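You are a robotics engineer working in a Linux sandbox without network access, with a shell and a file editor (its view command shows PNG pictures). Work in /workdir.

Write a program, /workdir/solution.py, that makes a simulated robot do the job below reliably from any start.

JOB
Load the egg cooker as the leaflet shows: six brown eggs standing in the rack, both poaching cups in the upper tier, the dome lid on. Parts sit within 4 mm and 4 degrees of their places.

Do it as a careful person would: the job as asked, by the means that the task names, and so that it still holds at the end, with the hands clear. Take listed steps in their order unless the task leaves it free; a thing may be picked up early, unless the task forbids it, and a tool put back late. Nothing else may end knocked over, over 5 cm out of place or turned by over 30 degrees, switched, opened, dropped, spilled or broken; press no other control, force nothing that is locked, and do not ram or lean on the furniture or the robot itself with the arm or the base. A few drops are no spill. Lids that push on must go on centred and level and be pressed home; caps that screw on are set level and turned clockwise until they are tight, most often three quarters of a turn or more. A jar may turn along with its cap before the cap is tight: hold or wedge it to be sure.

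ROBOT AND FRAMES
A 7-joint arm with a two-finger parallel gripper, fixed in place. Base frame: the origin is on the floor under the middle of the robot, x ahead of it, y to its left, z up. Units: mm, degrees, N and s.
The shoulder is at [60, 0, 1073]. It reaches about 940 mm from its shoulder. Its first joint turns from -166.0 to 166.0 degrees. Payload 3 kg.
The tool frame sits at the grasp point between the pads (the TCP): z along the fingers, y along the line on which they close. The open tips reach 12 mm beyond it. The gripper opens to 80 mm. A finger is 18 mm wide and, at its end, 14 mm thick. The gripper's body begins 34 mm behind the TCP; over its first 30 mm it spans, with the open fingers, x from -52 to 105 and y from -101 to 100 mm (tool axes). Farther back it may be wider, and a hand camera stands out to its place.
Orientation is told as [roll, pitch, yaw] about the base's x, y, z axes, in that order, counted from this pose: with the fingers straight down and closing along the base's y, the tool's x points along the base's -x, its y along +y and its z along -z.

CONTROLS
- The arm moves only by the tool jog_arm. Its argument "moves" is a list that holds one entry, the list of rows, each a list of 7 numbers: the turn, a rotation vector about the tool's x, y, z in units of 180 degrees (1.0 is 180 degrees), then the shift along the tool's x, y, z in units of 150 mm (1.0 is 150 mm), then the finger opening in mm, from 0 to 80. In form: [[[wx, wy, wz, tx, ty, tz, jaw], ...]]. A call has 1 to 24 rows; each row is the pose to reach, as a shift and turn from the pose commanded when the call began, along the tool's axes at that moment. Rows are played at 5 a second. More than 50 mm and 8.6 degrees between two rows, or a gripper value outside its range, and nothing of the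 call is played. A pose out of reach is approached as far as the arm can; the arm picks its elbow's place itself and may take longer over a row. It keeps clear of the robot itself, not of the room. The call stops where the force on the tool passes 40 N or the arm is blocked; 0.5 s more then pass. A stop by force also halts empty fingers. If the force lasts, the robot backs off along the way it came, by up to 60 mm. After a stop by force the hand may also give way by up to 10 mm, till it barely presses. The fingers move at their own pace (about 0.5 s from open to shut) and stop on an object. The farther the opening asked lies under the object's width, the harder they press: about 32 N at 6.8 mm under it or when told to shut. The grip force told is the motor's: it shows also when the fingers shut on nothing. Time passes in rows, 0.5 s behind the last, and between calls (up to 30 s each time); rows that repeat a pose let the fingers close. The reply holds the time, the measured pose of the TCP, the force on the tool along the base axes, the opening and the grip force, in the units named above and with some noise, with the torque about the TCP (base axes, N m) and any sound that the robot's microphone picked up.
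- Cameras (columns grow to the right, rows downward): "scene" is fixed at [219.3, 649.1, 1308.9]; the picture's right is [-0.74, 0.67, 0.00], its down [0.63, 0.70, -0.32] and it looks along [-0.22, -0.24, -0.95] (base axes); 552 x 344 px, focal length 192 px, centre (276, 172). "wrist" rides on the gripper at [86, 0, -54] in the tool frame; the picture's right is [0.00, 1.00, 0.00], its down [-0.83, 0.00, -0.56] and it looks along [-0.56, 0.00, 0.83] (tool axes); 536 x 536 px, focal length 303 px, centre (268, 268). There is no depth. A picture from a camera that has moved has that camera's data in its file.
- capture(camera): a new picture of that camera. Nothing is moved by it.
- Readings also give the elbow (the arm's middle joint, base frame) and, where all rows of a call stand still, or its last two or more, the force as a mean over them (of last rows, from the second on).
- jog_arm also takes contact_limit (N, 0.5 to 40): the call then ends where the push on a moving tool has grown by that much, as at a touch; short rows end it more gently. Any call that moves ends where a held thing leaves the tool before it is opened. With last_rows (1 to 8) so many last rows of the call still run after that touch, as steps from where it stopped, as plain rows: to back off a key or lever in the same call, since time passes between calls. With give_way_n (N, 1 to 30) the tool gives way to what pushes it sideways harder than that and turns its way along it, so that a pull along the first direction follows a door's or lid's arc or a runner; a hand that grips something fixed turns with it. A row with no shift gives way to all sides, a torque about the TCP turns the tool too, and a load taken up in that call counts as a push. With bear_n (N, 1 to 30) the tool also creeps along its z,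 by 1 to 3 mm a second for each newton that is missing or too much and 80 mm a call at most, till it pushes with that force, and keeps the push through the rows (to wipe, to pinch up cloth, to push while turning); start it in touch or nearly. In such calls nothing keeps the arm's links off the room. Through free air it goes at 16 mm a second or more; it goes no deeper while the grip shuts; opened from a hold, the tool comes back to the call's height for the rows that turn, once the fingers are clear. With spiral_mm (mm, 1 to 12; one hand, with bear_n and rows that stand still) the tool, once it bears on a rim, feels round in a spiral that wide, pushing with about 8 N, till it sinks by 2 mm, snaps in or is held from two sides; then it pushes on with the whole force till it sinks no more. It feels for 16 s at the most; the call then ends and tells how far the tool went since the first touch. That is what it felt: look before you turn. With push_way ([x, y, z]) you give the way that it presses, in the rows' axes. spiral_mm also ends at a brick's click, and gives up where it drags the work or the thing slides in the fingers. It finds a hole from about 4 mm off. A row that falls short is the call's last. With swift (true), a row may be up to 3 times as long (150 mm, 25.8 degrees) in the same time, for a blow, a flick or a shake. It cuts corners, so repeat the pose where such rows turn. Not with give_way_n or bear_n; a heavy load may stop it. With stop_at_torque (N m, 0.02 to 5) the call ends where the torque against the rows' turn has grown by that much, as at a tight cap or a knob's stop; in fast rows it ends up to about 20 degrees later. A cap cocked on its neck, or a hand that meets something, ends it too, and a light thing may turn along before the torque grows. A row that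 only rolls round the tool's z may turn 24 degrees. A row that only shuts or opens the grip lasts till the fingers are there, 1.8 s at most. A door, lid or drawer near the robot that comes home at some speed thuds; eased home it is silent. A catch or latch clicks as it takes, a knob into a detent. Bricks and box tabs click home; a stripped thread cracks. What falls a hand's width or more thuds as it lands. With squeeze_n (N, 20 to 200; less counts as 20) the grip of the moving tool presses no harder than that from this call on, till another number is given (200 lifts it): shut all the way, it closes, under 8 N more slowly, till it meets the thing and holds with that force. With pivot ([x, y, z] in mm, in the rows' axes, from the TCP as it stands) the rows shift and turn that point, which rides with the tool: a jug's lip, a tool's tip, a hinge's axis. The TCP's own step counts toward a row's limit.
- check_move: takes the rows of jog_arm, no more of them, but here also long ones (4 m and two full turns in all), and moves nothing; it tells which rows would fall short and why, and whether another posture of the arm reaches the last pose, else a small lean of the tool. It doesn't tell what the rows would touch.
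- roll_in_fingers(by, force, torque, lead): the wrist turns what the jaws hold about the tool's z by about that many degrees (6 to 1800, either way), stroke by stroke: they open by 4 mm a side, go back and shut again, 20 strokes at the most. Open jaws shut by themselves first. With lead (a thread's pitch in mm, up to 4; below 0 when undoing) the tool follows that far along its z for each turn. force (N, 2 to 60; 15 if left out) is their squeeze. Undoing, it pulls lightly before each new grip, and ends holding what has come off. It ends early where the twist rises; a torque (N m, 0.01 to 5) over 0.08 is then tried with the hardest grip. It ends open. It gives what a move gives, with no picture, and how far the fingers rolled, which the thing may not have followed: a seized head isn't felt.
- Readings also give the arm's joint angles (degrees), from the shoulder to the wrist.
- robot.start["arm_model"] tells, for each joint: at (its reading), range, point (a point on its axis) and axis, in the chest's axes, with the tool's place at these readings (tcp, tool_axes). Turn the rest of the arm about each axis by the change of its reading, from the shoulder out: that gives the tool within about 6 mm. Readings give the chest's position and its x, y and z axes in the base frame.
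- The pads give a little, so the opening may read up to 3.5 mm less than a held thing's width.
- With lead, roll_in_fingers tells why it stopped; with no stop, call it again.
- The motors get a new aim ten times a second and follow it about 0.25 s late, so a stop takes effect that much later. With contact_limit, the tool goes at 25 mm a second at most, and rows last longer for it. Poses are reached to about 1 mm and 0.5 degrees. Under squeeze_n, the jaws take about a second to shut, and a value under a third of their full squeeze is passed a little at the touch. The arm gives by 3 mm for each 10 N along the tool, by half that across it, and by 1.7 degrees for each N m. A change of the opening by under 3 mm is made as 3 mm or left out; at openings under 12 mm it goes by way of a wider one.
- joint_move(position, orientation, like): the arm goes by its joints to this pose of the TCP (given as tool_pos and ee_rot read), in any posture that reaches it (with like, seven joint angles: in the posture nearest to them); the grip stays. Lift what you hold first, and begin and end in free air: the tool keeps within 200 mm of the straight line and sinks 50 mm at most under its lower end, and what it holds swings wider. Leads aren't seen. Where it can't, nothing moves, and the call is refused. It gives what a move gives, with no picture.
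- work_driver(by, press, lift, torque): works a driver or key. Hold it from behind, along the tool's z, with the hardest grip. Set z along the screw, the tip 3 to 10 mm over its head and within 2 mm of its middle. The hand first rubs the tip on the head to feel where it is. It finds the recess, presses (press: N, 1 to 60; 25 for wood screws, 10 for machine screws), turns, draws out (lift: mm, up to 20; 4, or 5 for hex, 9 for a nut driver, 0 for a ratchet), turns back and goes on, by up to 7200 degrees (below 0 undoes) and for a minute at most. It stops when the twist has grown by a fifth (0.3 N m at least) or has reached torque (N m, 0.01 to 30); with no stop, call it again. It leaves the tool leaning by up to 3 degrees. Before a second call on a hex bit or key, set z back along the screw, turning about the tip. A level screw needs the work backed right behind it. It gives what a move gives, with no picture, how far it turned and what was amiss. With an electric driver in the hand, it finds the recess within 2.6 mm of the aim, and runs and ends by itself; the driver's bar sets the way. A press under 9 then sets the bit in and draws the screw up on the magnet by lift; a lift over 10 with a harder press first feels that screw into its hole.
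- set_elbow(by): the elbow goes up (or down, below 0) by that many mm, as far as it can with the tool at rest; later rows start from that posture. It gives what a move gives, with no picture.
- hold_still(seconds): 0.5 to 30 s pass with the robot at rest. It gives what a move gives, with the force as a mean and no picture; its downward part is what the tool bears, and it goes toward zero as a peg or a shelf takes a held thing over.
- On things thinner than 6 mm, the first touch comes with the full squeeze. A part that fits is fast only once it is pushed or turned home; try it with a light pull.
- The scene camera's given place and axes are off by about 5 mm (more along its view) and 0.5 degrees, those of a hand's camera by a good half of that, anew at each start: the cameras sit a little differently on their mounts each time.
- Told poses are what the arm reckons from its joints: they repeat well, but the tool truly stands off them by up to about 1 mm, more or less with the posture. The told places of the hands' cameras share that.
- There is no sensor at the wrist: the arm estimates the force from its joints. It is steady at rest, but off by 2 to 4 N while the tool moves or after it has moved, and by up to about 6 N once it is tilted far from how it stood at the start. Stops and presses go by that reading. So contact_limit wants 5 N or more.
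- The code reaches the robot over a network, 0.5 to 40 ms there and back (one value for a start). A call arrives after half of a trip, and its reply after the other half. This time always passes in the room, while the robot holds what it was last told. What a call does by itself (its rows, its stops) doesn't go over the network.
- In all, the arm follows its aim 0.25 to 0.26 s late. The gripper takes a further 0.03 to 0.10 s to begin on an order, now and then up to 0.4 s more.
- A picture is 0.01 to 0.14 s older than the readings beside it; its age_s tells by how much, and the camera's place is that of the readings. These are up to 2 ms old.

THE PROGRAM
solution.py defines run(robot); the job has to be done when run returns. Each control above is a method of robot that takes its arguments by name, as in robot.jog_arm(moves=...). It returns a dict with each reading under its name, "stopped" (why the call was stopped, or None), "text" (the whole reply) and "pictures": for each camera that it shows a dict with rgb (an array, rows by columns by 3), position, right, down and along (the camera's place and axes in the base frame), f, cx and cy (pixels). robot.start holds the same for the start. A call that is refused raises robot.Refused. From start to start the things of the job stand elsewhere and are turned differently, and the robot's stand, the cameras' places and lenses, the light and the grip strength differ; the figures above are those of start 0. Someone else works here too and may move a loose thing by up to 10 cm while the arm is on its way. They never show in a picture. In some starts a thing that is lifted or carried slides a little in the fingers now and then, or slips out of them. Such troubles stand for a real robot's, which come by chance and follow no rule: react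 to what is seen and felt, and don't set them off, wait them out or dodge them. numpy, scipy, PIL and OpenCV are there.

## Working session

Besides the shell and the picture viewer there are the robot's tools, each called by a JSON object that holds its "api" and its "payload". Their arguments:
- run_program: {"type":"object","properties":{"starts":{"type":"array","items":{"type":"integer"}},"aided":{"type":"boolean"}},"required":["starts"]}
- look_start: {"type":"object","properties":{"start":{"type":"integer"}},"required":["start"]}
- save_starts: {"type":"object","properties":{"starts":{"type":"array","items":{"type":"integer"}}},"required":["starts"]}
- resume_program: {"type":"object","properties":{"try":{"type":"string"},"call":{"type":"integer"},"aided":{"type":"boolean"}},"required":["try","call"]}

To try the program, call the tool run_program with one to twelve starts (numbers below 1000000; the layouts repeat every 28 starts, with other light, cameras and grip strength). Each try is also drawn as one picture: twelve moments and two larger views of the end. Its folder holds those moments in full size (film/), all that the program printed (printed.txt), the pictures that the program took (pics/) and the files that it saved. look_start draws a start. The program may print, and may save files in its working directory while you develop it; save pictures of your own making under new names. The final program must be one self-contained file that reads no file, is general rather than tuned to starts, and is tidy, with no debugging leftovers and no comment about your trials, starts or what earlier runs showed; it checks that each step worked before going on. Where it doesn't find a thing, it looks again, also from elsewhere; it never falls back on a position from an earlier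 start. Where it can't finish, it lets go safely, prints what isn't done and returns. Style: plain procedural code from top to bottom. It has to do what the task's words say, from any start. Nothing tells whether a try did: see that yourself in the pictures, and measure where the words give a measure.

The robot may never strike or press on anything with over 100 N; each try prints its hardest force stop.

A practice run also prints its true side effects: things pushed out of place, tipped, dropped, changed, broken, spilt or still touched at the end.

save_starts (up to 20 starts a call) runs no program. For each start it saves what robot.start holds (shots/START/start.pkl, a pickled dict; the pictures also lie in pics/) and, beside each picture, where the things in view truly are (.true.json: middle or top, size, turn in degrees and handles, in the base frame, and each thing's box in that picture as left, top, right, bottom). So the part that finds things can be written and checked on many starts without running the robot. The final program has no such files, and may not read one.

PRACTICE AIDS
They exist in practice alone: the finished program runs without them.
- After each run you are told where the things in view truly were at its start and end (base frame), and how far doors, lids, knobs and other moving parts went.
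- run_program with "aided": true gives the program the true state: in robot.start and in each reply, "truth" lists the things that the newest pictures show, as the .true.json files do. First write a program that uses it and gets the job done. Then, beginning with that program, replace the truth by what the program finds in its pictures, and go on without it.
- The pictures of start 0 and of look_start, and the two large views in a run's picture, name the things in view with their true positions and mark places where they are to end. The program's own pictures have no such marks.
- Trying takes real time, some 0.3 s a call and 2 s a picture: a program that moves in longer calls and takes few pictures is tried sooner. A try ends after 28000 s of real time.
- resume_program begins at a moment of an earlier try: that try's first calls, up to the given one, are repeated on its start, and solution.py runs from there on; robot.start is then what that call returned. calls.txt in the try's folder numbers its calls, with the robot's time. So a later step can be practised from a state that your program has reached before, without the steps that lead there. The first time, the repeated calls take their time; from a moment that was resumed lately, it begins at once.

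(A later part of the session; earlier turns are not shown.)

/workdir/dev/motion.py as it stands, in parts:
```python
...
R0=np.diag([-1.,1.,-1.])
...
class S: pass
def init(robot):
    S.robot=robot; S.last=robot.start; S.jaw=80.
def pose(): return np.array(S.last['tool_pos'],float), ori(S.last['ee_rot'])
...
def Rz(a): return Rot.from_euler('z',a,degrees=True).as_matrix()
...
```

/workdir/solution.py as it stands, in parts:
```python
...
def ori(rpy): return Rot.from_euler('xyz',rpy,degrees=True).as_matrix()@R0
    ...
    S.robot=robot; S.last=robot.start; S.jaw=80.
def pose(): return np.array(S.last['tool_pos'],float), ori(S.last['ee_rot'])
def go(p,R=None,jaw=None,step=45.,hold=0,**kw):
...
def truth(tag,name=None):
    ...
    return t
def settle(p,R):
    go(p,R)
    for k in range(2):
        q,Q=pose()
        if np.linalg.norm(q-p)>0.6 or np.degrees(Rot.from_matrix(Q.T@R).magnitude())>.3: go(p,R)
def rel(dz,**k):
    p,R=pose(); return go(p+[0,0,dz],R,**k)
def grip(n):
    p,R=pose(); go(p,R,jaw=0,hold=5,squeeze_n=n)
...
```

{"api": "run_program", "payload": {"starts": [1,2,3,4,5,6], "aided": true}}

```text
start 1: the program crashed; ended at 17 s after 13 calls; force stops 0; side effects: cooker rack is still touched; picture: runs/007_start1/film.png
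truly, at the start (base frame, mm): egg cooker base middle [361.0, 582.0, 770.0], turned -42.0 degrees; egg rack middle [283.0, 850.0, 773.0], turned -34.0 degrees; brown egg middle [81.0, 742.0, 783.0], turned -47.0 degrees; brown egg middle [124.0, 697.0, 783.0], turned -47.0 degrees; brown egg middle [167.0, 653.0, 783.0], turned -47.0 degrees; brown egg middle [126.0, 785.0, 783.0], turned -47.0 degrees; brown egg middle [169.0, 740.0, 783.0], turned -47.0 degrees; brown egg middle [212.0, 696.0, 783.0], turned -47.0 degrees; upper tier middle [485.0, 383.0, 801.0], turned -28.0 degrees; poaching cup middle [574.0, 247.0, 762.0], turned -48.0 degrees; poaching cup middle [648.0, 314.0, 762.0], turned -48.0 degrees; dome lid middle [640.0, 522.0, 789.0], turned -48.0 degrees; pink egg holder middle [146.0, 719.0, 756.0], turned -46.0 degrees
truly, at the end (base frame, mm): egg cooker base middle [361.0, 582.0, 770.0], turned -42.0 degrees; egg rack middle [283.0, 850.0, 873.0], turned -35.0 degrees; brown egg middle [126.0, 785.0, 783.0], turned -47.0 degrees; upper tier middle [485.0, 383.0, 801.0], turned -28.0 degrees; poaching cup middle [574.0, 247.0, 762.0], turned -48.0 degrees; poaching cup middle [648.0, 314.0, 762.0], turned -48.0 degrees; dome lid middle [640.0, 522.0, 789.0], turned -48.0 degrees; grey cutting board middle [218.0, 788.0, 744.0], turned -46.0 degrees; pink egg holder middle [146.0, 719.0, 756.0], turned -46.0 degrees; egg cooker leaflet middle [596.0, 899.0, 873.0], turned -40.0 degrees
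go 4.4 [ 300.  500. 1050.] -> [300.0, 499.7, 1049.8] [-9.9, 0.1, 150.2] F [1.3, -1.2, 1.2] gap 79.9 0.0 None [68.5, -2.2, -3.9, 127.3, -1.3, 45.0, -84.9]
go 7.3 [ 330.  540. 1080.] -> [330.0, 539.7, 1080.4] [-0.1, 34.0, -120.1] F [3.5, -1.7, -2.2] gap 79.9 0.0 None [68.4, -2.1, -5.4, 132.9, -7.0, 15.4, -170.7]
go 9.8 [283. 850. 850.] -> [283.9, 851.1, 852.5] [-0.2, 34.2, -105.3] F [1.4, -1.4, 0.1] gap 50.2 0.1 None [74.3, 68.2, 1.6, 54.9, -2.8, 22.8, -178.2]
   T pre egg rack [283.0, 850.0, 773.0] -34.0 0 [748.0, 799.0]
go 10.6 [283. 850. 815.] -> [283.9, 849.7, 813.6] [0.4, 34.0, -104.4] F [1.1, -0.9, 0.0] gap 50.2 0.0 None [74.1, 73.3, 2.0, 51.1, -3.8, 21.6, -178.4]
go 11.4 [283. 850. 815.] -> [282.9, 849.6, 814.2] [-0.2, 33.9, -104.6] F [1.1, -1.7, -0.1] gap 50.2 0.1 None [73.9, 73.2, 2.4, 51.2, -3.6, 21.7, -178.6]
go 12.1 [283. 850. 815.] -> [282.9, 850.7, 815.4] [-0.2, 33.9, -104.7] F [1.9, -0.7, -0.1] gap 50.2 0.1 None [73.9, 73.4, 2.5, 50.6, -3.7, 22.1, -178.6]
go 13.2 [283. 850. 781.] -> [282.9, 849.4, 781.2] [0.1, 34.2, -104.6] F [2.0, -0.4, -0.7] gap 50.2 0.1 None [74.0, 79.1, 2.5, 45.4, -4.4, 21.4, -178.1]
go 13.9 [283. 850. 781.] -> [282.8, 850.3, 780.7] [0.1, 34.1, -104.5] F [2.4, -1.3, -0.6] gap 50.2 0.0 None [74.0, 79.6, 2.5, 44.4, -4.4, 22.0, -178.2]
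go 16.0 [282.8 850.3 780.7] -> [282.8, 850.2, 780.4] [0.1, 34.1, -104.5] F [2.6, -1.2, -0.7] gap 11.6 24.4 None [74.0, 79.6, 2.5, 44.5, -4.4, 21.9, -178.2]
go 17.3 [283. 850. 880.] -> [283.4, 850.4, 879.6] [0.2, 33.8, -104.9] F [2.1, -1.7, -0.4] gap 11.6 24.0 None [74.9, 64.6, 0.7, 57.0, -1.8, 24.6, -178.7]
Traceback (most recent call last):
  File "solution.py", line 93, in run
    go(at(k,880),R); truth('lift','rack')
                     ~~~~~^^^^^^^^^^^^^^^
  File "solution.py", line 67, in truth
    if d<1e4 and np.linalg.norm(np.array(x['centre'][:2])-r['tool_pos'][:2])>12: print('   MOVED',r['time_s'],tag,x['name'],x['centre'],x['yaw'],x['tilt'],round(d))
                                                          ~^^^^^^^^^^^^
KeyError: 'tool_pos'

start 2: the program crashed; ended at 18 s after 14 calls; force stops 0; side effects: cooker rack is still touched; picture: runs/007_start2/film.png
truly, at the start (base frame, mm): egg cooker base middle [408.0, 613.0, 770.0], turned -38.0 degrees; egg rack middle [274.0, 834.0, 773.0], turned -35.0 degrees; brown egg middle [71.0, 728.0, 783.0], turned -47.0 degrees; brown egg middle [114.0, 683.0, 783.0], turned -48.0 degrees; brown egg middle [156.0, 637.0, 783.0], turned -48.0 degrees; brown egg middle [116.0, 770.0, 783.0], turned -47.0 degrees; brown egg middle [159.0, 725.0, 783.0], turned -47.0 degrees; brown egg middle [201.0, 680.0, 783.0], turned -47.0 degrees; upper tier middle [510.0, 365.0, 801.0], turned -22.0 degrees; poaching cup middle [612.0, 239.0, 762.0], turned -42.0 degrees; poaching cup middle [679.0, 313.0, 762.0], turned -42.0 degrees; dome lid middle [650.0, 519.0, 789.0], turned -42.0 degrees; black cutting board middle [621.0, 406.0, 744.0], turned -42.0 degrees
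truly, at the end (base frame, mm): egg cooker base middle [408.0, 613.0, 770.0], turned -38.0 degrees; egg rack middle [273.0, 833.0, 873.0], turned -35.0 degrees; brown egg middle [116.0, 770.0, 783.0], turned -47.0 degrees; brown egg middle [159.0, 725.0, 783.0], turned -47.0 degrees; upper tier middle [510.0, 365.0, 801.0], turned -22.0 degrees; poaching cup middle [612.0, 239.0, 762.0], turned -42.0 degrees; poaching cup middle [679.0, 313.0, 762.0], turned -42.0 degrees; dome lid middle [650.0, 519.0, 789.0], turned -42.0 degrees; grey cutting board middle [209.0, 772.0, 744.0], turned -47.0 degrees; pink egg holder middle [136.0, 704.0, 756.0], turned -47.0 degrees; egg cooker leaflet middle [558.0, 920.0, 873.0], turned -40.0 degrees
go 4.4 [ 300.  500. 1050.] -> [299.4, 500.3, 1050.0] [-10.0, -0.1, 150.1] F [0.1, -0.8, 2.3] gap 80.1 0.1 None [55.8, -2.2, 8.7, 127.2, -0.5, 45.0, -85.2]
go 7.3 [ 330.  540. 1080.] -> [330.5, 539.6, 1080.4] [0.2, 34.2, -120.1] F [0.4, 1.5, 1.7] gap 80.1 0.0 None [56.6, -2.2, 6.4, 133.1, -6.7, 15.0, -170.8]
go 9.8 [274. 834. 850.] -> [273.1, 832.9, 849.5] [-0.3, 33.6, -104.7] F [1.7, 3.4, 4.8] gap 49.9 0.1 None [69.6, 63.1, 8.4, 65.1, -15.2, 18.9, -171.4]
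   T pre egg rack [274.0, 834.0, 773.0] -35.0 0 [748.0, 799.0]
go 10.7 [274. 834. 815.] -> [273.9, 834.6, 815.0] [0.3, 34.2, -103.8] F [0.3, 2.6, 3.5] gap 49.9 0.1 None [69.9, 68.0, 8.1, 61.5, -16.2, 17.0, -171.4]
go 11.4 [274. 834. 815.] -> [274.1, 834.5, 814.8] [-0.3, 34.2, -104.7] F [0.9, 3.0, 3.6] gap 49.9 0.0 None [69.8, 68.0, 8.1, 61.6, -15.9, 16.9, -170.9]
go 12.1 [274. 834. 815.] -> [273.8, 833.5, 815.1] [0.3, 33.7, -104.4] F [0.8, 4.5, 2.8] gap 49.9 0.0 None [70.1, 67.8, 7.7, 61.6, -16.1, 17.6, -170.7]
go 12.9 [274. 834. 781.] -> [274.1, 833.4, 781.2] [-0.3, 34.2, -104.2] F [0.9, 3.4, 3.1] gap 49.9 0.1 None [71.0, 72.6, 6.7, 58.1, -12.7, 15.6, -173.7]
go 13.6 [274. 834. 781.] -> [273.8, 834.3, 780.8] [0.3, 34.2, -104.4] F [-0.2, 2.3, 3.3] gap 49.9 0.1 None [71.7, 72.9, 5.6, 57.4, -12.8, 15.9, -172.5]
go 14.4 [274. 834. 781.] -> [273.9, 834.3, 780.8] [-0.3, 33.7, -104.7] F [-0.1, 1.6, 3.8] gap 49.9 0.1 None [71.3, 73.1, 6.4, 57.0, -12.6, 16.7, -173.1]
go 16.3 [273.9 834.3 780.8] -> [274.0, 834.3, 780.8] [-0.2, 33.7, -104.6] F [0.4, 1.4, 3.8] gap 11.4 31.8 None [71.4, 73.0, 6.3, 57.0, -12.6, 16.7, -173.0]
go 17.5 [274. 834. 880.] -> [273.7, 833.7, 879.9] [0.3, 33.9, -104.4] F [1.1, 1.6, 2.2] gap 11.4 32.2 None [69.9, 59.7, 7.9, 66.6, -14.5, 20.4, -171.6]
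Traceback (most recent call last):
  File "solution.py", line 93, in run
    go(at(k,880),R); truth('lift','rack')
                     ~~~~~^^^^^^^^^^^^^^^
  File "solution.py", line 67, in truth
    if d<1e4 and np.linalg.norm(np.array(x['centre'][:2])-r['tool_pos'][:2])>12: print('   MOVED',r['time_s'],tag,x['name'],x['centre'],x['yaw'],x['tilt'],round(d))
                                                          ~^^^^^^^^^^^^
KeyError: 'tool_pos'

start 3: the program crashed; ended at 18 s after 14 calls; force stops 0; side effects: none; picture: runs/007_start3/film.png
truly, at the start (base frame, mm): egg cooker base middle [378.0, 590.0, 770.0], turned -44.0 degrees; egg rack middle [297.0, 855.0, 773.0], turned -34.0 degrees; brown egg middle [95.0, 747.0, 783.0], turned -47.0 degrees; brown egg middle [138.0, 702.0, 783.0], turned -47.0 degrees; brown egg middle [181.0, 657.0, 783.0], turned -47.0 degrees; brown egg middle [140.0, 790.0, 783.0], turned -47.0 degrees; brown egg middle [183.0, 745.0, 783.0], turned -47.0 degrees; brown egg middle [226.0, 700.0, 783.0], turned -47.0 degrees; upper tier middle [508.0, 357.0, 801.0], turned -19.0 degrees; poaching cup middle [618.0, 237.0, 762.0], turned -39.0 degrees; poaching cup middle [680.0, 315.0, 762.0], turned -39.0 degrees; dome lid middle [638.0, 519.0, 789.0], turned -39.0 degrees; pink egg holder middle [161.0, 723.0, 756.0], turned -46.0 degrees
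truly, at the end (base frame, mm): egg cooker base middle [378.0, 590.0, 770.0], turned -44.0 degrees; egg rack middle [301.0, 855.0, 773.0], turned -31.0 degrees; brown egg middle [140.0, 790.0, 783.0], turned -47.0 degrees; brown egg middle [183.0, 745.0, 783.0], turned -47.0 degrees; upper tier middle [508.0, 357.0, 801.0], turned -19.0 degrees; poaching cup middle [618.0, 237.0, 762.0], turned -39.0 degrees; poaching cup middle [680.0, 315.0, 762.0], turned -39.0 degrees; dome lid middle [638.0, 519.0, 789.0], turned -39.0 degrees; grey cutting board middle [233.0, 792.0, 744.0], turned -46.0 degrees; pink egg holder middle [161.0, 723.0, 756.0], turned -46.0 degrees; egg cooker leaflet middle [649.0, 871.0, 873.0], turned -44.0 degrees
go 4.4 [ 300.  500. 1050.] -> [300.7, 500.0, 1049.9] [-9.8, 0.2, 150.3] F [1.0, 0.0, 0.0] gap 80.0 0.1 None [73.1, -2.1, -8.6, 127.1, -1.7, 45.2, -84.7]
go 7.4 [ 330.  540. 1080.] -> [329.7, 540.0, 1080.3] [-0.2, 34.1, -120.2] F [-0.2, -0.1, 2.3] gap 80.0 0.2 None [72.9, -2.2, -9.8, 133.0, -7.6, 15.2, -170.1]
go 9.9 [297. 855. 850.] -> [298.1, 855.1, 851.4] [0.2, 34.0, -105.6] F [1.8, 0.6, -0.8] gap 50.0 0.0 None [73.0, 71.4, 2.6, 48.9, -4.5, 25.8, -177.8]
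   T pre egg rack [297.0, 855.0, 773.0] -34.0 0 [748.0, 799.0]
go 10.8 [297. 855. 815.] -> [297.0, 855.1, 813.9] [0.2, 34.1, -105.6] F [1.0, -1.5, 0.0] gap 50.0 0.2 None [73.1, 77.4, 2.9, 43.5, -5.1, 25.1, -177.6]
go 11.5 [297. 855. 815.] -> [296.5, 855.4, 815.3] [-0.4, 34.1, -105.4] F [2.3, -0.1, 0.7] gap 50.0 0.1 None [72.7, 77.1, 3.8, 43.7, -4.8, 25.2, -178.6]
go 12.2 [297. 855. 815.] -> [297.6, 855.1, 815.1] [0.2, 34.1, -105.6] F [2.1, 0.0, 0.6] gap 50.0 0.1 None [73.0, 77.2, 3.0, 43.7, -5.2, 25.1, -177.5]
go 13.1 [297. 855. 781.] -> [297.3, 855.1, 782.2] [-0.2, 33.9, -105.3] F [1.1, 0.2, -0.6] gap 50.0 0.0 None [73.0, 86.4, 4.1, 31.4, -5.1, 28.4, -178.9]
go 13.8 [297. 855. 781.] -> [296.8, 854.7, 779.5] [-0.2, 33.8, -105.9] F [1.8, -0.5, -0.2] gap 50.0 0.0 None [73.3, 87.9, 3.7, 29.0, -5.1, 29.4, -178.2]
go 14.6 [297. 855. 781.] -> [296.2, 854.4, 782.1] [0.2, 34.1, -105.3] F [1.7, -1.5, 0.4] gap 50.0 0.0 None [73.1, 84.8, 3.7, 34.4, -5.6, 26.7, -178.1]
go 16.5 [296.2 854.4 782.1] -> [296.4, 854.3, 781.2] [0.2, 34.1, -105.3] F [2.2, -1.0, 1.4] gap 11.6 22.1 None [73.1, 85.1, 3.7, 34.0, -5.6, 26.9, -178.1]
go 17.8 [297. 855. 880.] -> [297.4, 855.6, 880.4] [0.2, 34.1, -105.3] F [1.3, -0.1, 1.2] gap 0.0 17.2 stopped in row 3: the held thing left the tool; the commanded pose is now the measured one [73.6, 67.6, 1.7, 51.6, -2.7, 26.8, -178.9]
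Traceback (most recent call last):
  File "solution.py", line 93, in run
    go(at(k,880),R); truth('lift','rack')
                     ~~~~~^^^^^^^^^^^^^^^
  File "solution.py", line 67, in truth
    if d<1e4 and np.linalg.norm(np.array(x['centre'][:2])-r['tool_pos'][:2])>12: print('   MOVED',r['time_s'],tag,x['name'],x['centre'],x['yaw'],x['tilt'],round(d))
                                                          ~^^^^^^^^^^^^
KeyError: 'tool_pos'

start 4: the program crashed; ended at 17 s after 13 calls; force stops 0; side effects: cooker rack is still touched; picture: runs/007_start4/film.png
truly, at the start (base frame, mm): egg cooker base middle [385.0, 612.0, 770.0], turned -45.0 degrees; egg rack middle [277.0, 855.0, 773.0], turned -28.0 degrees; brown egg middle [87.0, 726.0, 783.0], turned -41.0 degrees; brown egg middle [135.0, 687.0, 783.0], turned -41.0 degrees; brown egg middle [182.0, 647.0, 783.0], turned -41.0 degrees; brown egg middle [127.0, 774.0, 783.0], turned -41.0 degrees; brown egg middle [175.0, 734.0, 783.0], turned -41.0 degrees; brown egg middle [222.0, 694.0, 783.0], turned -41.0 degrees; upper tier middle [491.0, 390.0, 801.0], turned -25.0 degrees; poaching cup middle [587.0, 260.0, 762.0], turned -45.0 degrees; poaching cup middle [657.0, 331.0, 762.0], turned -45.0 degrees; dome lid middle [637.0, 539.0, 789.0], turned -45.0 degrees; black cutting board middle [604.0, 427.0, 744.0], turned -45.0 degrees
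truly, at the end (base frame, mm): egg cooker base middle [385.0, 612.0, 770.0], turned -45.0 degrees; egg rack middle [277.0, 855.0, 873.0], turned -28.0 degrees; brown egg middle [127.0, 774.0, 783.0], turned -41.0 degrees; upper tier middle [491.0, 390.0, 801.0], turned -25.0 degrees; poaching cup middle [587.0, 260.0, 762.0], turned -45.0 degrees; poaching cup middle [657.0, 331.0, 762.0], turned -45.0 degrees; dome lid middle [637.0, 539.0, 789.0], turned -45.0 degrees; grey cutting board middle [219.0, 787.0, 744.0], turned -40.0 degrees; pink egg holder middle [155.0, 710.0, 756.0], turned -40.0 degrees; egg cooker leaflet middle [640.0, 863.0, 873.0], turned -43.0 degrees
go 4.4 [ 300.  500. 1050.] -> [300.1, 500.5, 1049.6] [-9.8, -0.1, 150.1] F [0.4, 1.1, 0.0] gap 79.9 0.0 None [59.8, -2.0, 4.7, 127.1, -0.7, 45.2, -85.1]
go 7.3 [ 330.  540. 1080.] -> [329.7, 539.2, 1080.3] [0.3, 34.3, -120.0] F [-0.1, 2.1, 0.9] gap 79.9 0.0 None [60.4, -2.2, 2.6, 133.2, -7.6, 15.0, -170.1]
go 9.9 [277. 855. 850.] -> [275.9, 854.8, 849.9] [-0.2, 33.9, -104.4] F [-0.1, 1.0, 0.0] gap 50.0 0.0 None [71.8, 69.4, 7.0, 53.0, -11.0, 24.2, -174.7]
   T pre egg rack [277.0, 855.0, 773.0] -28.0 0 [748.0, 799.0]
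go 10.7 [277. 855. 815.] -> [276.9, 855.4, 815.7] [-0.2, 34.0, -104.4] F [0.3, 0.7, 0.0] gap 50.0 0.1 None [71.9, 74.9, 7.1, 48.2, -11.5, 23.4, -174.8]
go 11.5 [277. 855. 815.] -> [277.1, 855.3, 815.1] [-0.2, 34.0, -104.4] F [-0.7, 1.1, 1.3] gap 50.0 0.0 None [71.9, 74.9, 7.1, 48.1, -11.5, 23.4, -174.8]
go 12.3 [277. 855. 781.] -> [276.6, 854.2, 780.2] [0.3, 33.8, -103.7] F [-0.8, 1.6, 0.7] gap 50.0 0.2 None [72.2, 81.4, 7.5, 41.2, -11.9, 24.0, -175.7]
go 13.1 [277. 855. 781.] -> [277.6, 854.7, 781.3] [-0.2, 34.2, -104.4] F [-0.9, -0.2, 0.8] gap 50.0 0.0 None [72.2, 81.4, 7.5, 41.2, -11.7, 23.7, -175.3]
go 14.0 [277. 855. 781.] -> [276.7, 855.8, 781.4] [0.3, 33.8, -104.2] F [-1.3, 1.0, -0.1] gap 50.0 0.0 None [72.5, 82.0, 7.2, 39.8, -11.8, 24.7, -175.1]
go 16.0 [276.7 855.8 781.4] -> [276.9, 855.8, 780.9] [0.3, 33.9, -104.2] F [0.1, 1.1, 1.1] gap 11.6 25.2 None [72.5, 82.2, 7.2, 39.6, -11.8, 24.7, -175.1]
go 17.2 [277. 855. 880.] -> [276.9, 854.8, 879.7] [0.0, 34.0, -104.4] F [0.0, 1.6, -0.3] gap 11.6 26.0 None [72.0, 65.6, 6.2, 55.5, -9.8, 25.3, -175.1]
Traceback (most recent call last):
  File "solution.py", line 93, in run
    go(at(k,880),R); truth('lift','rack')
                     ~~~~~^^^^^^^^^^^^^^^
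  File "solution.py", line 67, in truth
    if d<1e4 and np.linalg.norm(np.array(x['centre'][:2])-r['tool_pos'][:2])>12: print('   MOVED',r['time_s'],tag,x['name'],x['centre'],x['yaw'],x['tilt'],round(d))
                                                          ~^^^^^^^^^^^^
KeyError: 'tool_pos'

start 5: the program crashed; ended at 16 s after 12 calls; force stops 0; side effects: cooker rack is still touched; picture: runs/007_start5/film.png
truly, at the start (base frame, mm): egg cooker base middle [385.0, 612.0, 770.0], turned -45.0 degrees; egg rack middle [286.0, 845.0, 773.0], turned -39.0 degrees; brown egg middle [76.0, 754.0, 783.0], turned -51.0 degrees; brown egg middle [115.0, 706.0, 783.0], turned -52.0 degrees; brown egg middle [154.0, 658.0, 783.0], turned -52.0 degrees; brown egg middle [124.0, 793.0, 783.0], turned -52.0 degrees; brown egg middle [163.0, 745.0, 783.0], turned -51.0 degrees; brown egg middle [202.0, 697.0, 783.0], turned -51.0 degrees; upper tier middle [482.0, 397.0, 801.0], turned -28.0 degrees; poaching cup middle [570.0, 261.0, 762.0], turned -48.0 degrees; poaching cup middle [645.0, 327.0, 762.0], turned -48.0 degrees; dome lid middle [638.0, 535.0, 789.0], turned -48.0 degrees; pink egg holder middle [139.0, 725.0, 756.0], turned -51.0 degrees
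truly, at the end (base frame, mm): egg cooker base middle [385.0, 612.0, 770.0], turned -45.0 degrees; egg rack middle [287.0, 844.0, 873.0], turned -39.0 degrees; brown egg middle [76.0, 754.0, 783.0], turned -51.0 degrees; brown egg middle [154.0, 658.0, 783.0], turned -52.0 degrees; brown egg middle [124.0, 793.0, 783.0], turned -52.0 degrees; brown egg middle [163.0, 745.0, 783.0], turned -51.0 degrees; upper tier middle [482.0, 397.0, 801.0], turned -28.0 degrees; poaching cup middle [570.0, 261.0, 762.0], turned -48.0 degrees; poaching cup middle [645.0, 327.0, 762.0], turned -48.0 degrees; dome lid middle [638.0, 535.0, 789.0], turned -48.0 degrees; grey cutting board middle [217.0, 788.0, 744.0], turned -51.0 degrees; pink egg holder middle [139.0, 725.0, 756.0], turned -51.0 degrees; egg cooker leaflet middle [674.0, 854.0, 873.0], turned -45.0 degrees
go 4.4 [ 300.  500. 1050.] -> [300.8, 500.1, 1050.2] [-10.2, -0.1, 150.1] F [-0.2, -1.7, -0.4] gap 80.0 0.1 None [64.3, -2.2, 0.1, 127.4, -0.9, 44.6, -85.1]
go 7.3 [ 330.  540. 1080.] -> [329.5, 540.1, 1079.2] [0.0, 33.8, -120.0] F [0.1, -2.2, 0.1] gap 80.0 0.0 None [64.6, -2.0, -1.4, 132.9, -6.5, 15.5, -171.1]
go 9.7 [286. 845. 850.] -> [287.2, 844.9, 850.7] [0.3, 33.8, -105.0] F [1.4, -3.5, -0.1] gap 50.0 0.2 None [73.3, 66.8, 2.7, 57.5, -5.2, 21.9, -177.2]
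   T pre egg rack [286.0, 845.0, 773.0] -39.0 0 [748.0, 799.0]
go 10.6 [286. 845. 815.] -> [284.9, 845.1, 814.4] [-0.1, 34.2, -104.7] F [-0.5, -0.1, 1.4] gap 50.0 0.0 None [72.9, 71.7, 3.6, 54.1, -5.8, 20.1, -177.5]
go 11.3 [286. 845. 815.] -> [286.0, 845.3, 815.8] [-0.1, 34.2, -105.2] F [-0.3, -1.7, 1.8] gap 50.0 0.0 None [73.0, 71.7, 3.2, 54.0, -5.8, 20.2, -176.9]
go 12.0 [286. 845. 815.] -> [286.4, 844.4, 814.7] [0.2, 33.7, -105.0] F [-1.4, -1.6, 1.3] gap 50.0 0.1 None [73.1, 71.6, 3.0, 54.0, -5.9, 20.7, -176.8]
go 12.9 [286. 845. 781.] -> [285.9, 845.0, 780.9] [-0.1, 34.1, -105.2] F [-0.5, -2.5, 0.2] gap 50.0 0.0 None [73.0, 77.5, 3.5, 48.4, -6.4, 20.1, -176.8]
go 14.8 [285.9 845.  780.9] -> [285.6, 845.2, 781.1] [0.0, 34.2, -104.8] F [-0.5, -3.1, 0.4] gap 11.6 27.7 None [72.9, 77.5, 3.8, 48.4, -6.5, 20.0, -177.2]
go 16.1 [286. 845. 880.] -> [286.5, 844.9, 879.7] [0.0, 34.0, -105.2] F [0.0, -0.8, 1.5] gap 11.6 28.2 None [73.1, 63.2, 2.9, 59.9, -4.9, 23.0, -177.3]
Traceback (most recent call last):
  File "solution.py", line 93, in run
    go(at(k,880),R); truth('lift','rack')
                     ~~~~~^^^^^^^^^^^^^^^
  File "solution.py", line 67, in truth
    if d<1e4 and np.linalg.norm(np.array(x['centre'][:2])-r['tool_pos'][:2])>12: print('   MOVED',r['time_s'],tag,x['name'],x['centre'],x['yaw'],x['tilt'],round(d))
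                                                          ~^^^^^^^^^^^^
KeyError: 'tool_pos'

start 6: the program crashed; ended at 18 s after 14 calls; force stops 0; side effects: cooker rack is still touched; picture: runs/007_start6/film.png
truly, at the start (base frame, mm): egg cooker base middle [349.0, 583.0, 770.0], turned -42.0 degrees; egg rack middle [276.0, 846.0, 773.0], turned -36.0 degrees; brown egg middle [71.0, 744.0, 783.0], turned -48.0 degrees; brown egg middle [112.0, 698.0, 783.0], turned -49.0 degrees; brown egg middle [154.0, 652.0, 783.0], turned -49.0 degrees; brown egg middle [116.0, 785.0, 783.0], turned -48.0 degrees; brown egg middle [158.0, 740.0, 783.0], turned -48.0 degrees; brown egg middle [200.0, 694.0, 783.0], turned -48.0 degrees; upper tier middle [483.0, 382.0, 801.0], turned -28.0 degrees; poaching cup middle [570.0, 246.0, 762.0], turned -48.0 degrees; poaching cup middle [645.0, 312.0, 762.0], turned -48.0 degrees; dome lid middle [638.0, 520.0, 789.0], turned -48.0 degrees; pink egg holder middle [135.0, 719.0, 756.0], turned -48.0 degrees
truly, at the end (base frame, mm): egg cooker base middle [349.0, 583.0, 770.0], turned -42.0 degrees; egg rack middle [275.0, 847.0, 872.0], turned -35.0 degrees; brown egg middle [71.0, 744.0, 783.0], turned -48.0 degrees; brown egg middle [154.0, 652.0, 783.0], turned -49.0 degrees; brown egg middle [116.0, 785.0, 783.0], turned -48.0 degrees; brown egg middle [158.0, 740.0, 783.0], turned -48.0 degrees; upper tier middle [483.0, 382.0, 801.0], turned -28.0 degrees; poaching cup middle [570.0, 246.0, 762.0], turned -48.0 degrees; poaching cup middle [645.0, 312.0, 762.0], turned -48.0 degrees; dome lid middle [638.0, 520.0, 789.0], turned -48.0 degrees; grey cutting board middle [209.0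, 786.0, 744.0], turned -48.0 degrees; pink egg holder middle [135.0, 719.0, 756.0], turned -48.0 degrees; egg cooker leaflet middle [646.0, 864.0, 873.0], turned -41.0 degrees
go 4.4 [ 300.  500. 1050.] -> [300.0, 500.2, 1050.2] [-10.0, -0.2, 150.0] F [-1.1, 0.0, 1.3] gap 80.0 0.0 None [51.0, -2.2, 13.4, 127.2, -0.2, 44.9, -85.4]
go 7.3 [ 330.  540. 1080.] -> [330.1, 539.8, 1079.7] [0.0, 34.0, -119.8] F [-0.3, -0.9, 2.2] gap 80.0 0.0 None [52.4, -2.1, 10.8, 133.1, -4.8, 15.1, -172.7]
go 9.8 [276. 846. 850.] -> [277.8, 845.5, 849.5] [0.4, 33.6, -104.5] F [0.3, -1.6, 1.3] gap 50.0 0.2 None [68.9, 67.1, 10.5, 57.8, -18.6, 22.7, -170.2]
   T pre egg rack [276.0, 846.0, 773.0] -36.0 0 [748.0, 799.0]
go 10.7 [276. 846. 815.] -> [276.1, 846.5, 813.8] [-0.1, 34.2, -104.3] F [0.9, -1.9, 1.0] gap 50.0 0.1 None [69.0, 72.1, 10.9, 54.2, -19.0, 20.7, -170.7]
go 11.4 [276. 846. 815.] -> [276.1, 846.6, 815.6] [-0.1, 34.2, -104.3] F [0.5, -1.3, 1.1] gap 50.0 0.0 None [69.0, 71.9, 10.9, 54.4, -19.1, 20.6, -170.7]
go 12.2 [276. 846. 815.] -> [276.6, 845.4, 815.8] [0.1, 33.9, -104.2] F [0.6, -2.0, 0.7] gap 50.0 0.0 None [68.9, 71.6, 10.8, 54.7, -19.1, 20.9, -170.6]
go 13.1 [276. 846. 781.] -> [275.7, 845.5, 780.7] [-0.1, 34.1, -104.3] F [0.7, -2.1, 1.8] gap 50.0 0.0 None [69.4, 77.4, 11.0, 49.4, -19.4, 20.2, -171.0]
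go 13.8 [276. 846. 781.] -> [275.5, 846.6, 780.6] [-0.1, 34.1, -104.3] F [1.0, -2.3, 1.9] gap 50.0 0.0 None [69.5, 77.8, 11.0, 48.6, -19.3, 20.6, -171.1]
go 14.5 [276. 846. 781.] -> [276.0, 845.8, 781.4] [0.0, 33.8, -104.6] F [1.0, -2.7, 2.2] gap 50.0 0.0 None [69.6, 77.4, 10.6, 49.1, -19.4, 20.9, -170.4]
go 16.6 [276.  845.8 781.4] -> [276.0, 845.8, 781.4] [0.0, 33.8, -104.6] F [0.8, -2.5, 2.3] gap 11.1 44.5 None [69.6, 77.4, 10.7, 49.0, -19.4, 20.9, -170.4]
go 17.9 [276. 846. 880.] -> [275.8, 846.0, 879.9] [0.1, 34.0, -104.1] F [-0.3, -2.2, 1.4] gap 11.1 43.9 None [67.4, 63.7, 12.9, 60.1, -20.6, 23.8, -169.8]
Traceback (most recent call last):
  File "solution.py", line 93, in run
    go(at(k,880),R); truth('lift','rack')
                     ~~~~~^^^^^^^^^^^^^^^
  File "solution.py", line 67, in truth
    if d<1e4 and np.linalg.norm(np.array(x['centre'][:2])-r['tool_pos'][:2])>12: print('   MOVED',r['time_s'],tag,x['name'],x['centre'],x['yaw'],x['tilt'],round(d))
                                                          ~^^^^^^^^^^^^
KeyError: 'tool_pos'
```

```bash
cd /workdir; ls runs; for r in runs/*_start[1-6]; do [ -f $r/printed.txt ] || continue; echo == $r; grep -E "MOVED|Error" $r/printed.txt | head -12; grep "None" -v $r/printed.txt | grep "^go" | grep -v "changed by as much" | cut -c1-250;  grep "^   egg" $r/printed.txt | python3 -c "
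import sys,ast
print([ast.literal_eval(l[7:])['tilt'] for l in sys.stdin])"; done
```

```text
002_start1
004_start0
005_start0
006_start0
007_start1
007_start2
007_start3
007_start4
007_start5
007_start6
== runs/007_start1
    if d<1e4 and np.linalg.norm(np.array(x['centre'][:2])-r['tool_pos'][:2])>12: print('   MOVED',r['time_s'],tag,x['name'],x['centre'],x['yaw'],x['tilt'],round(d))
KeyError: 'tool_pos'
[]
== runs/007_start2
    if d<1e4 and np.linalg.norm(np.array(x['centre'][:2])-r['tool_pos'][:2])>12: print('   MOVED',r['time_s'],tag,x['name'],x['centre'],x['yaw'],x['tilt'],round(d))
KeyError: 'tool_pos'
[]
== runs/007_start3
    if d<1e4 and np.linalg.norm(np.array(x['centre'][:2])-r['tool_pos'][:2])>12: print('   MOVED',r['time_s'],tag,x['name'],x['centre'],x['yaw'],x['tilt'],round(d))
KeyError: 'tool_pos'
go 17.8 [297. 855. 880.] -> [297.4, 855.6, 880.4] [0.2, 34.1, -105.3] F [1.3, -0.1, 1.2] gap 0.0 17.2 stopped in row 3: the held thing left the tool; the commanded pose is now the measured one [73.6, 67.6, 1.7, 51.6, -2.7, 26.8, -178.9]
[]
== runs/007_start4
    if d<1e4 and np.linalg.norm(np.array(x['centre'][:2])-r['tool_pos'][:2])>12: print('   MOVED',r['time_s'],tag,x['name'],x['centre'],x['yaw'],x['tilt'],round(d))
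KeyError: 'tool_pos'
[]
== runs/007_start5
    if d<1e4 and np.linalg.norm(np.array(x['centre'][:2])-r['tool_pos'][:2])>12: print('   MOVED',r['time_s'],tag,x['name'],x['centre'],x['yaw'],x['tilt'],round(d))
KeyError: 'tool_pos'
[]
== runs/007_start6
    if d<1e4 and np.linalg.norm(np.array(x['centre'][:2])-r['tool_pos'][:2])>12: print('   MOVED',r['time_s'],tag,x['name'],x['centre'],x['yaw'],x['tilt'],round(d))
KeyError: 'tool_pos'
[]
```

```bash
cd /workdir; sed -i "s/-r\['tool_pos'\]\[:2\]/-S.last['tool_pos'][:2]/" solution.py; cp solution.py dev/aided.py; cat dev/motion.py > solution.py; cat >> solution.py <<'E'
def run(robot):
    init(robot)
    P,R=pose(); C=[P,R]
    def cmd(p,R,n,hold=0,**k):
        p0,Ra=C
        w=Rot.from_matrix(Ra.T@R).as_rotvec(degrees=True); t=Ra.T@(p-p0)
        rows=[[*(w*i/n/180),*(t*i/n/150),80] for i in range(1,n+1)]; rows+=[rows[-1]]*hold
        S.last=robot.jog_arm(moves=[[[float(x) for x in r] for r in rows]],**k); C[:]=p,R
        rep()
    def rep():
        q,Q=pose(); print('%.1f'%S.last['time_s'],np.round(q-C[0],1),np.round(Rot.from_matrix(Q@C[1].T).as_rotvec(degrees=True),1),end=' | ')
    for p,yaw in (([430,600,900.],46),([380,640,900.],120)):
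        p=np.array(p); R=Rz(yaw)@R0
        print('\nmove',end=' '); cmd(p,R,16)
        print('\nhold',end=' ')
        for i in range(3): cmd(p,R,1)
        print('\nstill',end=' ')
        for i in range(3): S.last=robot.hold_still(seconds=1); rep()
        print('\nsteps x',end=' ')
        for i in range(4): p=p+[.3,0,0]; cmd(p,R,1)
        print('\nslow down',end=' ')
        for i in range(4): p=p+[0,0,-8]; cmd(p,R,8)
        print('\nslow down limit',end=' ')
        for i in range(3): p=p+[0,0,-8]; cmd(p,R,4,contact_limit=6)
        print('\nup',end=' ')
        for i in range(3): p=p+[0,0,8]; cmd(p,R,4,hold=4)
E
```

```text
(no output)
```

{"api": "run_program", "payload": {"starts": [2]}}

```text
start 2: the program ran to its end; ended at 64 s after 42 calls; force stops 0; side effects: none; picture: runs/008_start2/film.png
truly, at the start (base frame, mm): egg cooker base middle [408.0, 613.0, 770.0], turned -38.0 degrees; egg rack middle [274.0, 834.0, 773.0], turned -35.0 degrees; brown egg middle [71.0, 728.0, 783.0], turned -47.0 degrees; brown egg middle [114.0, 683.0, 783.0], turned -48.0 degrees; brown egg middle [156.0, 637.0, 783.0], turned -48.0 degrees; brown egg middle [116.0, 770.0, 783.0], turned -47.0 degrees; brown egg middle [159.0, 725.0, 783.0], turned -47.0 degrees; brown egg middle [201.0, 680.0, 783.0], turned -47.0 degrees; upper tier middle [510.0, 365.0, 801.0], turned -22.0 degrees; poaching cup middle [612.0, 239.0, 762.0], turned -42.0 degrees; poaching cup middle [679.0, 313.0, 762.0], turned -42.0 degrees; dome lid middle [650.0, 519.0, 789.0], turned -42.0 degrees; black cutting board middle [621.0, 406.0, 744.0], turned -42.0 degrees
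truly, at the end (base frame, mm): egg cooker base middle [408.0, 613.0, 770.0], turned -38.0 degrees; egg rack middle [274.0, 834.0, 773.0], turned -35.0 degrees; brown egg middle [71.0, 728.0, 783.0], turned -47.0 degrees; brown egg middle [114.0, 683.0, 783.0], turned -48.0 degrees; brown egg middle [156.0, 637.0, 783.0], turned -48.0 degrees; brown egg middle [116.0, 770.0, 783.0], turned -47.0 degrees; brown egg middle [159.0, 725.0, 783.0], turned -47.0 degrees; brown egg middle [201.0, 680.0, 783.0], turned -47.0 degrees; upper tier middle [510.0, 365.0, 801.0], turned -22.0 degrees; poaching cup middle [612.0, 239.0, 762.0], turned -42.0 degrees; poaching cup middle [679.0, 313.0, 762.0], turned -42.0 degrees; dome lid middle [650.0, 519.0, 789.0], turned -42.0 degrees; grey cutting board middle [209.0, 772.0, 744.0], turned -47.0 degrees; pink egg holder middle [136.0, 704.0, 756.0], turned -47.0 degrees; egg cooker leaflet middle [558.0, 920.0, 873.0], turned -40.0 degrees; black cutting board middle [621.0, 406.0, 744.0], turned -42.0 degrees

move 3.9 [-0.6 -0.6 -0.4] [ 0.  -0.1  0.1] | 
hold 4.6 [-0.1 -0.2 -0.3] [ 0.1 -0.1 -0. ] | 5.3 [-0.1 -0.2 -0.3] [ 0.1 -0.1 -0. ] | 6.0 [-0.1 -0.1 -0.3] [ 0.1 -0.1 -0. ] | 
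still 7.5 [-0.1 -0.1 -0.3] [ 0.1 -0.1 -0. ] | 9.0 [-0.1 -0.2 -0.3] [ 0.1 -0.1 -0. ] | 10.5 [-0.1 -0.1 -0.3] [ 0.1 -0.1 -0. ] | 
steps x 11.2 [-0.4 -0.2 -0.3] [ 0.1 -0.1 -0. ] | 11.9 [-0.7 -0.1 -0.3] [ 0.1 -0.1 -0. ] | 12.7 [ 0.1 -0.3  0.1] [ 0.1 -0.1 -0. ] | 13.4 [-0.2 -0.4  0. ] [ 0.1 -0.1 -0. ] | 
slow down 15.5 [-0.3 -0.5 -0.4] [ 0.1 -0.1 -0. ] | 17.6 [-0.2 -0.2  0.3] [ 0.1 -0.1 -0. ] | 19.7 [-0.3 -0.1 -0.1] [ 0.1 -0.1 -0. ] | 21.8 [-0.4  0.   0.4] [ 0.1 -0.1 -0. ] | 
slow down limit 23.1 [-0.3 -0.1  0.3] [ 0.1 -0.1 -0. ] | 24.4 [-0.1  0.1  0.1] [ 0.1 -0.1 -0. ] | 25.7 [-0.1  0.2  0.3] [ 0.1 -0.1 -0. ] | 
up 27.9 [-0.3  0.2 -0.5] [ 0.1 -0.1 -0. ] | 30.0 [-0.4  0.  -0.4] [ 0.1 -0.1 -0. ] | 32.1 [-0.5  0.2  0. ] [ 0.1 -0.1 -0. ] | 
move 35.8 [ 0.4 -0.4  0.3] [0.1 0.1 0.2] | 
hold 36.5 [ 0.3 -0.3  0.4] [0.1 0.1 0.1] | 37.2 [ 0.3 -0.3  0.4] [0.1 0.1 0.1] | 37.9 [ 0.3 -0.3  0.4] [0.1 0.1 0.1] | 
still 39.4 [ 0.3 -0.3  0.4] [0.1 0.1 0.1] | 40.9 [ 0.3 -0.3  0.4] [0.1 0.1 0.1] | 42.4 [ 0.3 -0.3  0.4] [0.1 0.1 0.1] | 
steps x 43.1 [ 0.  -0.3  0.4] [0.1 0.1 0.1] | 43.9 [-0.3 -0.3  0.4] [0.1 0.1 0.1] | 44.6 [ 0.1 -0.6  0.4] [0.1 0.1 0.1] | 45.3 [-0.3 -0.6  0.3] [0.1 0.1 0.1] | 
slow down 47.4 [-0.3 -0.1  0.7] [0.1 0.1 0.1] | 49.5 [-0.4 -0.1  0.6] [0.1 0.1 0.1] | 51.6 [-0.1 -0.2  0.2] [0.1 0.1 0.1] | 53.7 [ 0.3 -0.2  0.6] [0.1 0.1 0.1] | 
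slow down limit 55.0 [ 0.5 -0.4 -0.1] [0.1 0.1 0.1] | 56.3 [ 0.4 -0.3 -0.2] [0.1 0.1 0.1] | 57.6 [ 0.5 -0.1  0.3] [0.1 0.1 0.1] | 
up 59.8 [ 0.2  0.  -0.3] [0.1 0.1 0.1] | 61.9 [ 0.3 -0.3  0.4] [0.1 0.1 0.1] | 64.0 [0.3 0.2 0.1] [0.1 0.1 0.1] |
```

```bash
cd /workdir; python3 - <<'E'
s=open('dev/aided.py').read()
a=s.index('def pose()'); b=s.index('CAM=np')
s=s[:a]+'''def meas(): return np.array(S.last['tool_pos'],float), ori(S.last['ee_rot'])
def pose():
    if not hasattr(S,'cmd'): S.cmd=meas()
    return S.cmd
def go(p,R=None,jaw=None,step=45.,hold=0,**kw):
    p0,Ra=pose()
    if R is None: R=Ra
    if jaw is not None: S.jaw=jaw
    p=np.array(p,float)
    while True:
        p0,Ra=pose()
        w=Rot.from_matrix(Ra.T@R).as_rotvec(degrees=True); t=Ra.T@(p-p0)
        n=max(1,int(np.ceil(max(np.linalg.norm(t)/step,np.linalg.norm(w)/8))))
        m=min(n,24-hold)
        rows=[[*(w*k/n/180),*(t*k/n/150),S.jaw] for k in range(1,m+1)]
        rows+= [rows[-1]]*hold
        S.last=S.robot.jog_arm(moves=[[[float(x) for x in r] for r in rows]],**kw)
        S.cmd=p0+(p-p0)*m/n,Ra@Rot.from_rotvec(w*m/n,degrees=True).as_matrix()
        st=S.last['stopped']
        if st and "row's line" in st:
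            d=(p-p0)/np.linalg.norm(p-p0); S.cmd=p0+d*(d@(meas()[0]-p0)),Ra
        elif st or np.linalg.norm(meas()[0]-S.cmd[0])>4: S.cmd=meas()
        if S.last['stopped'] or m==n: break
    print('go',S.last['time_s'],np.round(p,1),'->',S.last['tool_pos'],S.last['ee_rot'],'F',S.last['wrist_force'],'gap',S.last['finger_gap'],S.last['grip_force'],S.last['stopped'],S.last['joint angles'])
    return S.last
'''+s[b:]
a=s.index('def settle'); b=s.index('def rel(')
s=s[:a]+'def settle(p,R): go(p,R,hold=2)\n'+s[b:]
s=s.replace("    go(at(k,880),R); truth('lift','rack')\n","""    go(at(k,880),R); truth('lift','rack')
    while S.last['finger_gap']<3:
        K=get('rack',truth('again','rack'))[0]; k=np.array(K['centre']); go(at(k,850),R,jaw=50);settle(at(k,781),R); grip(40); go(at(k,880),R)
""")
s=s.replace("def run(robot):\n","def run(robot):\n    try: job(robot)\n    except Exception as e: print('Error',repr(e))\n    for i in range(60): print()\ndef job(robot):\n")
open('solution.py','w').write(s); open('dev/aided.py','w').write(s)
E
```

```text
(no output)
```

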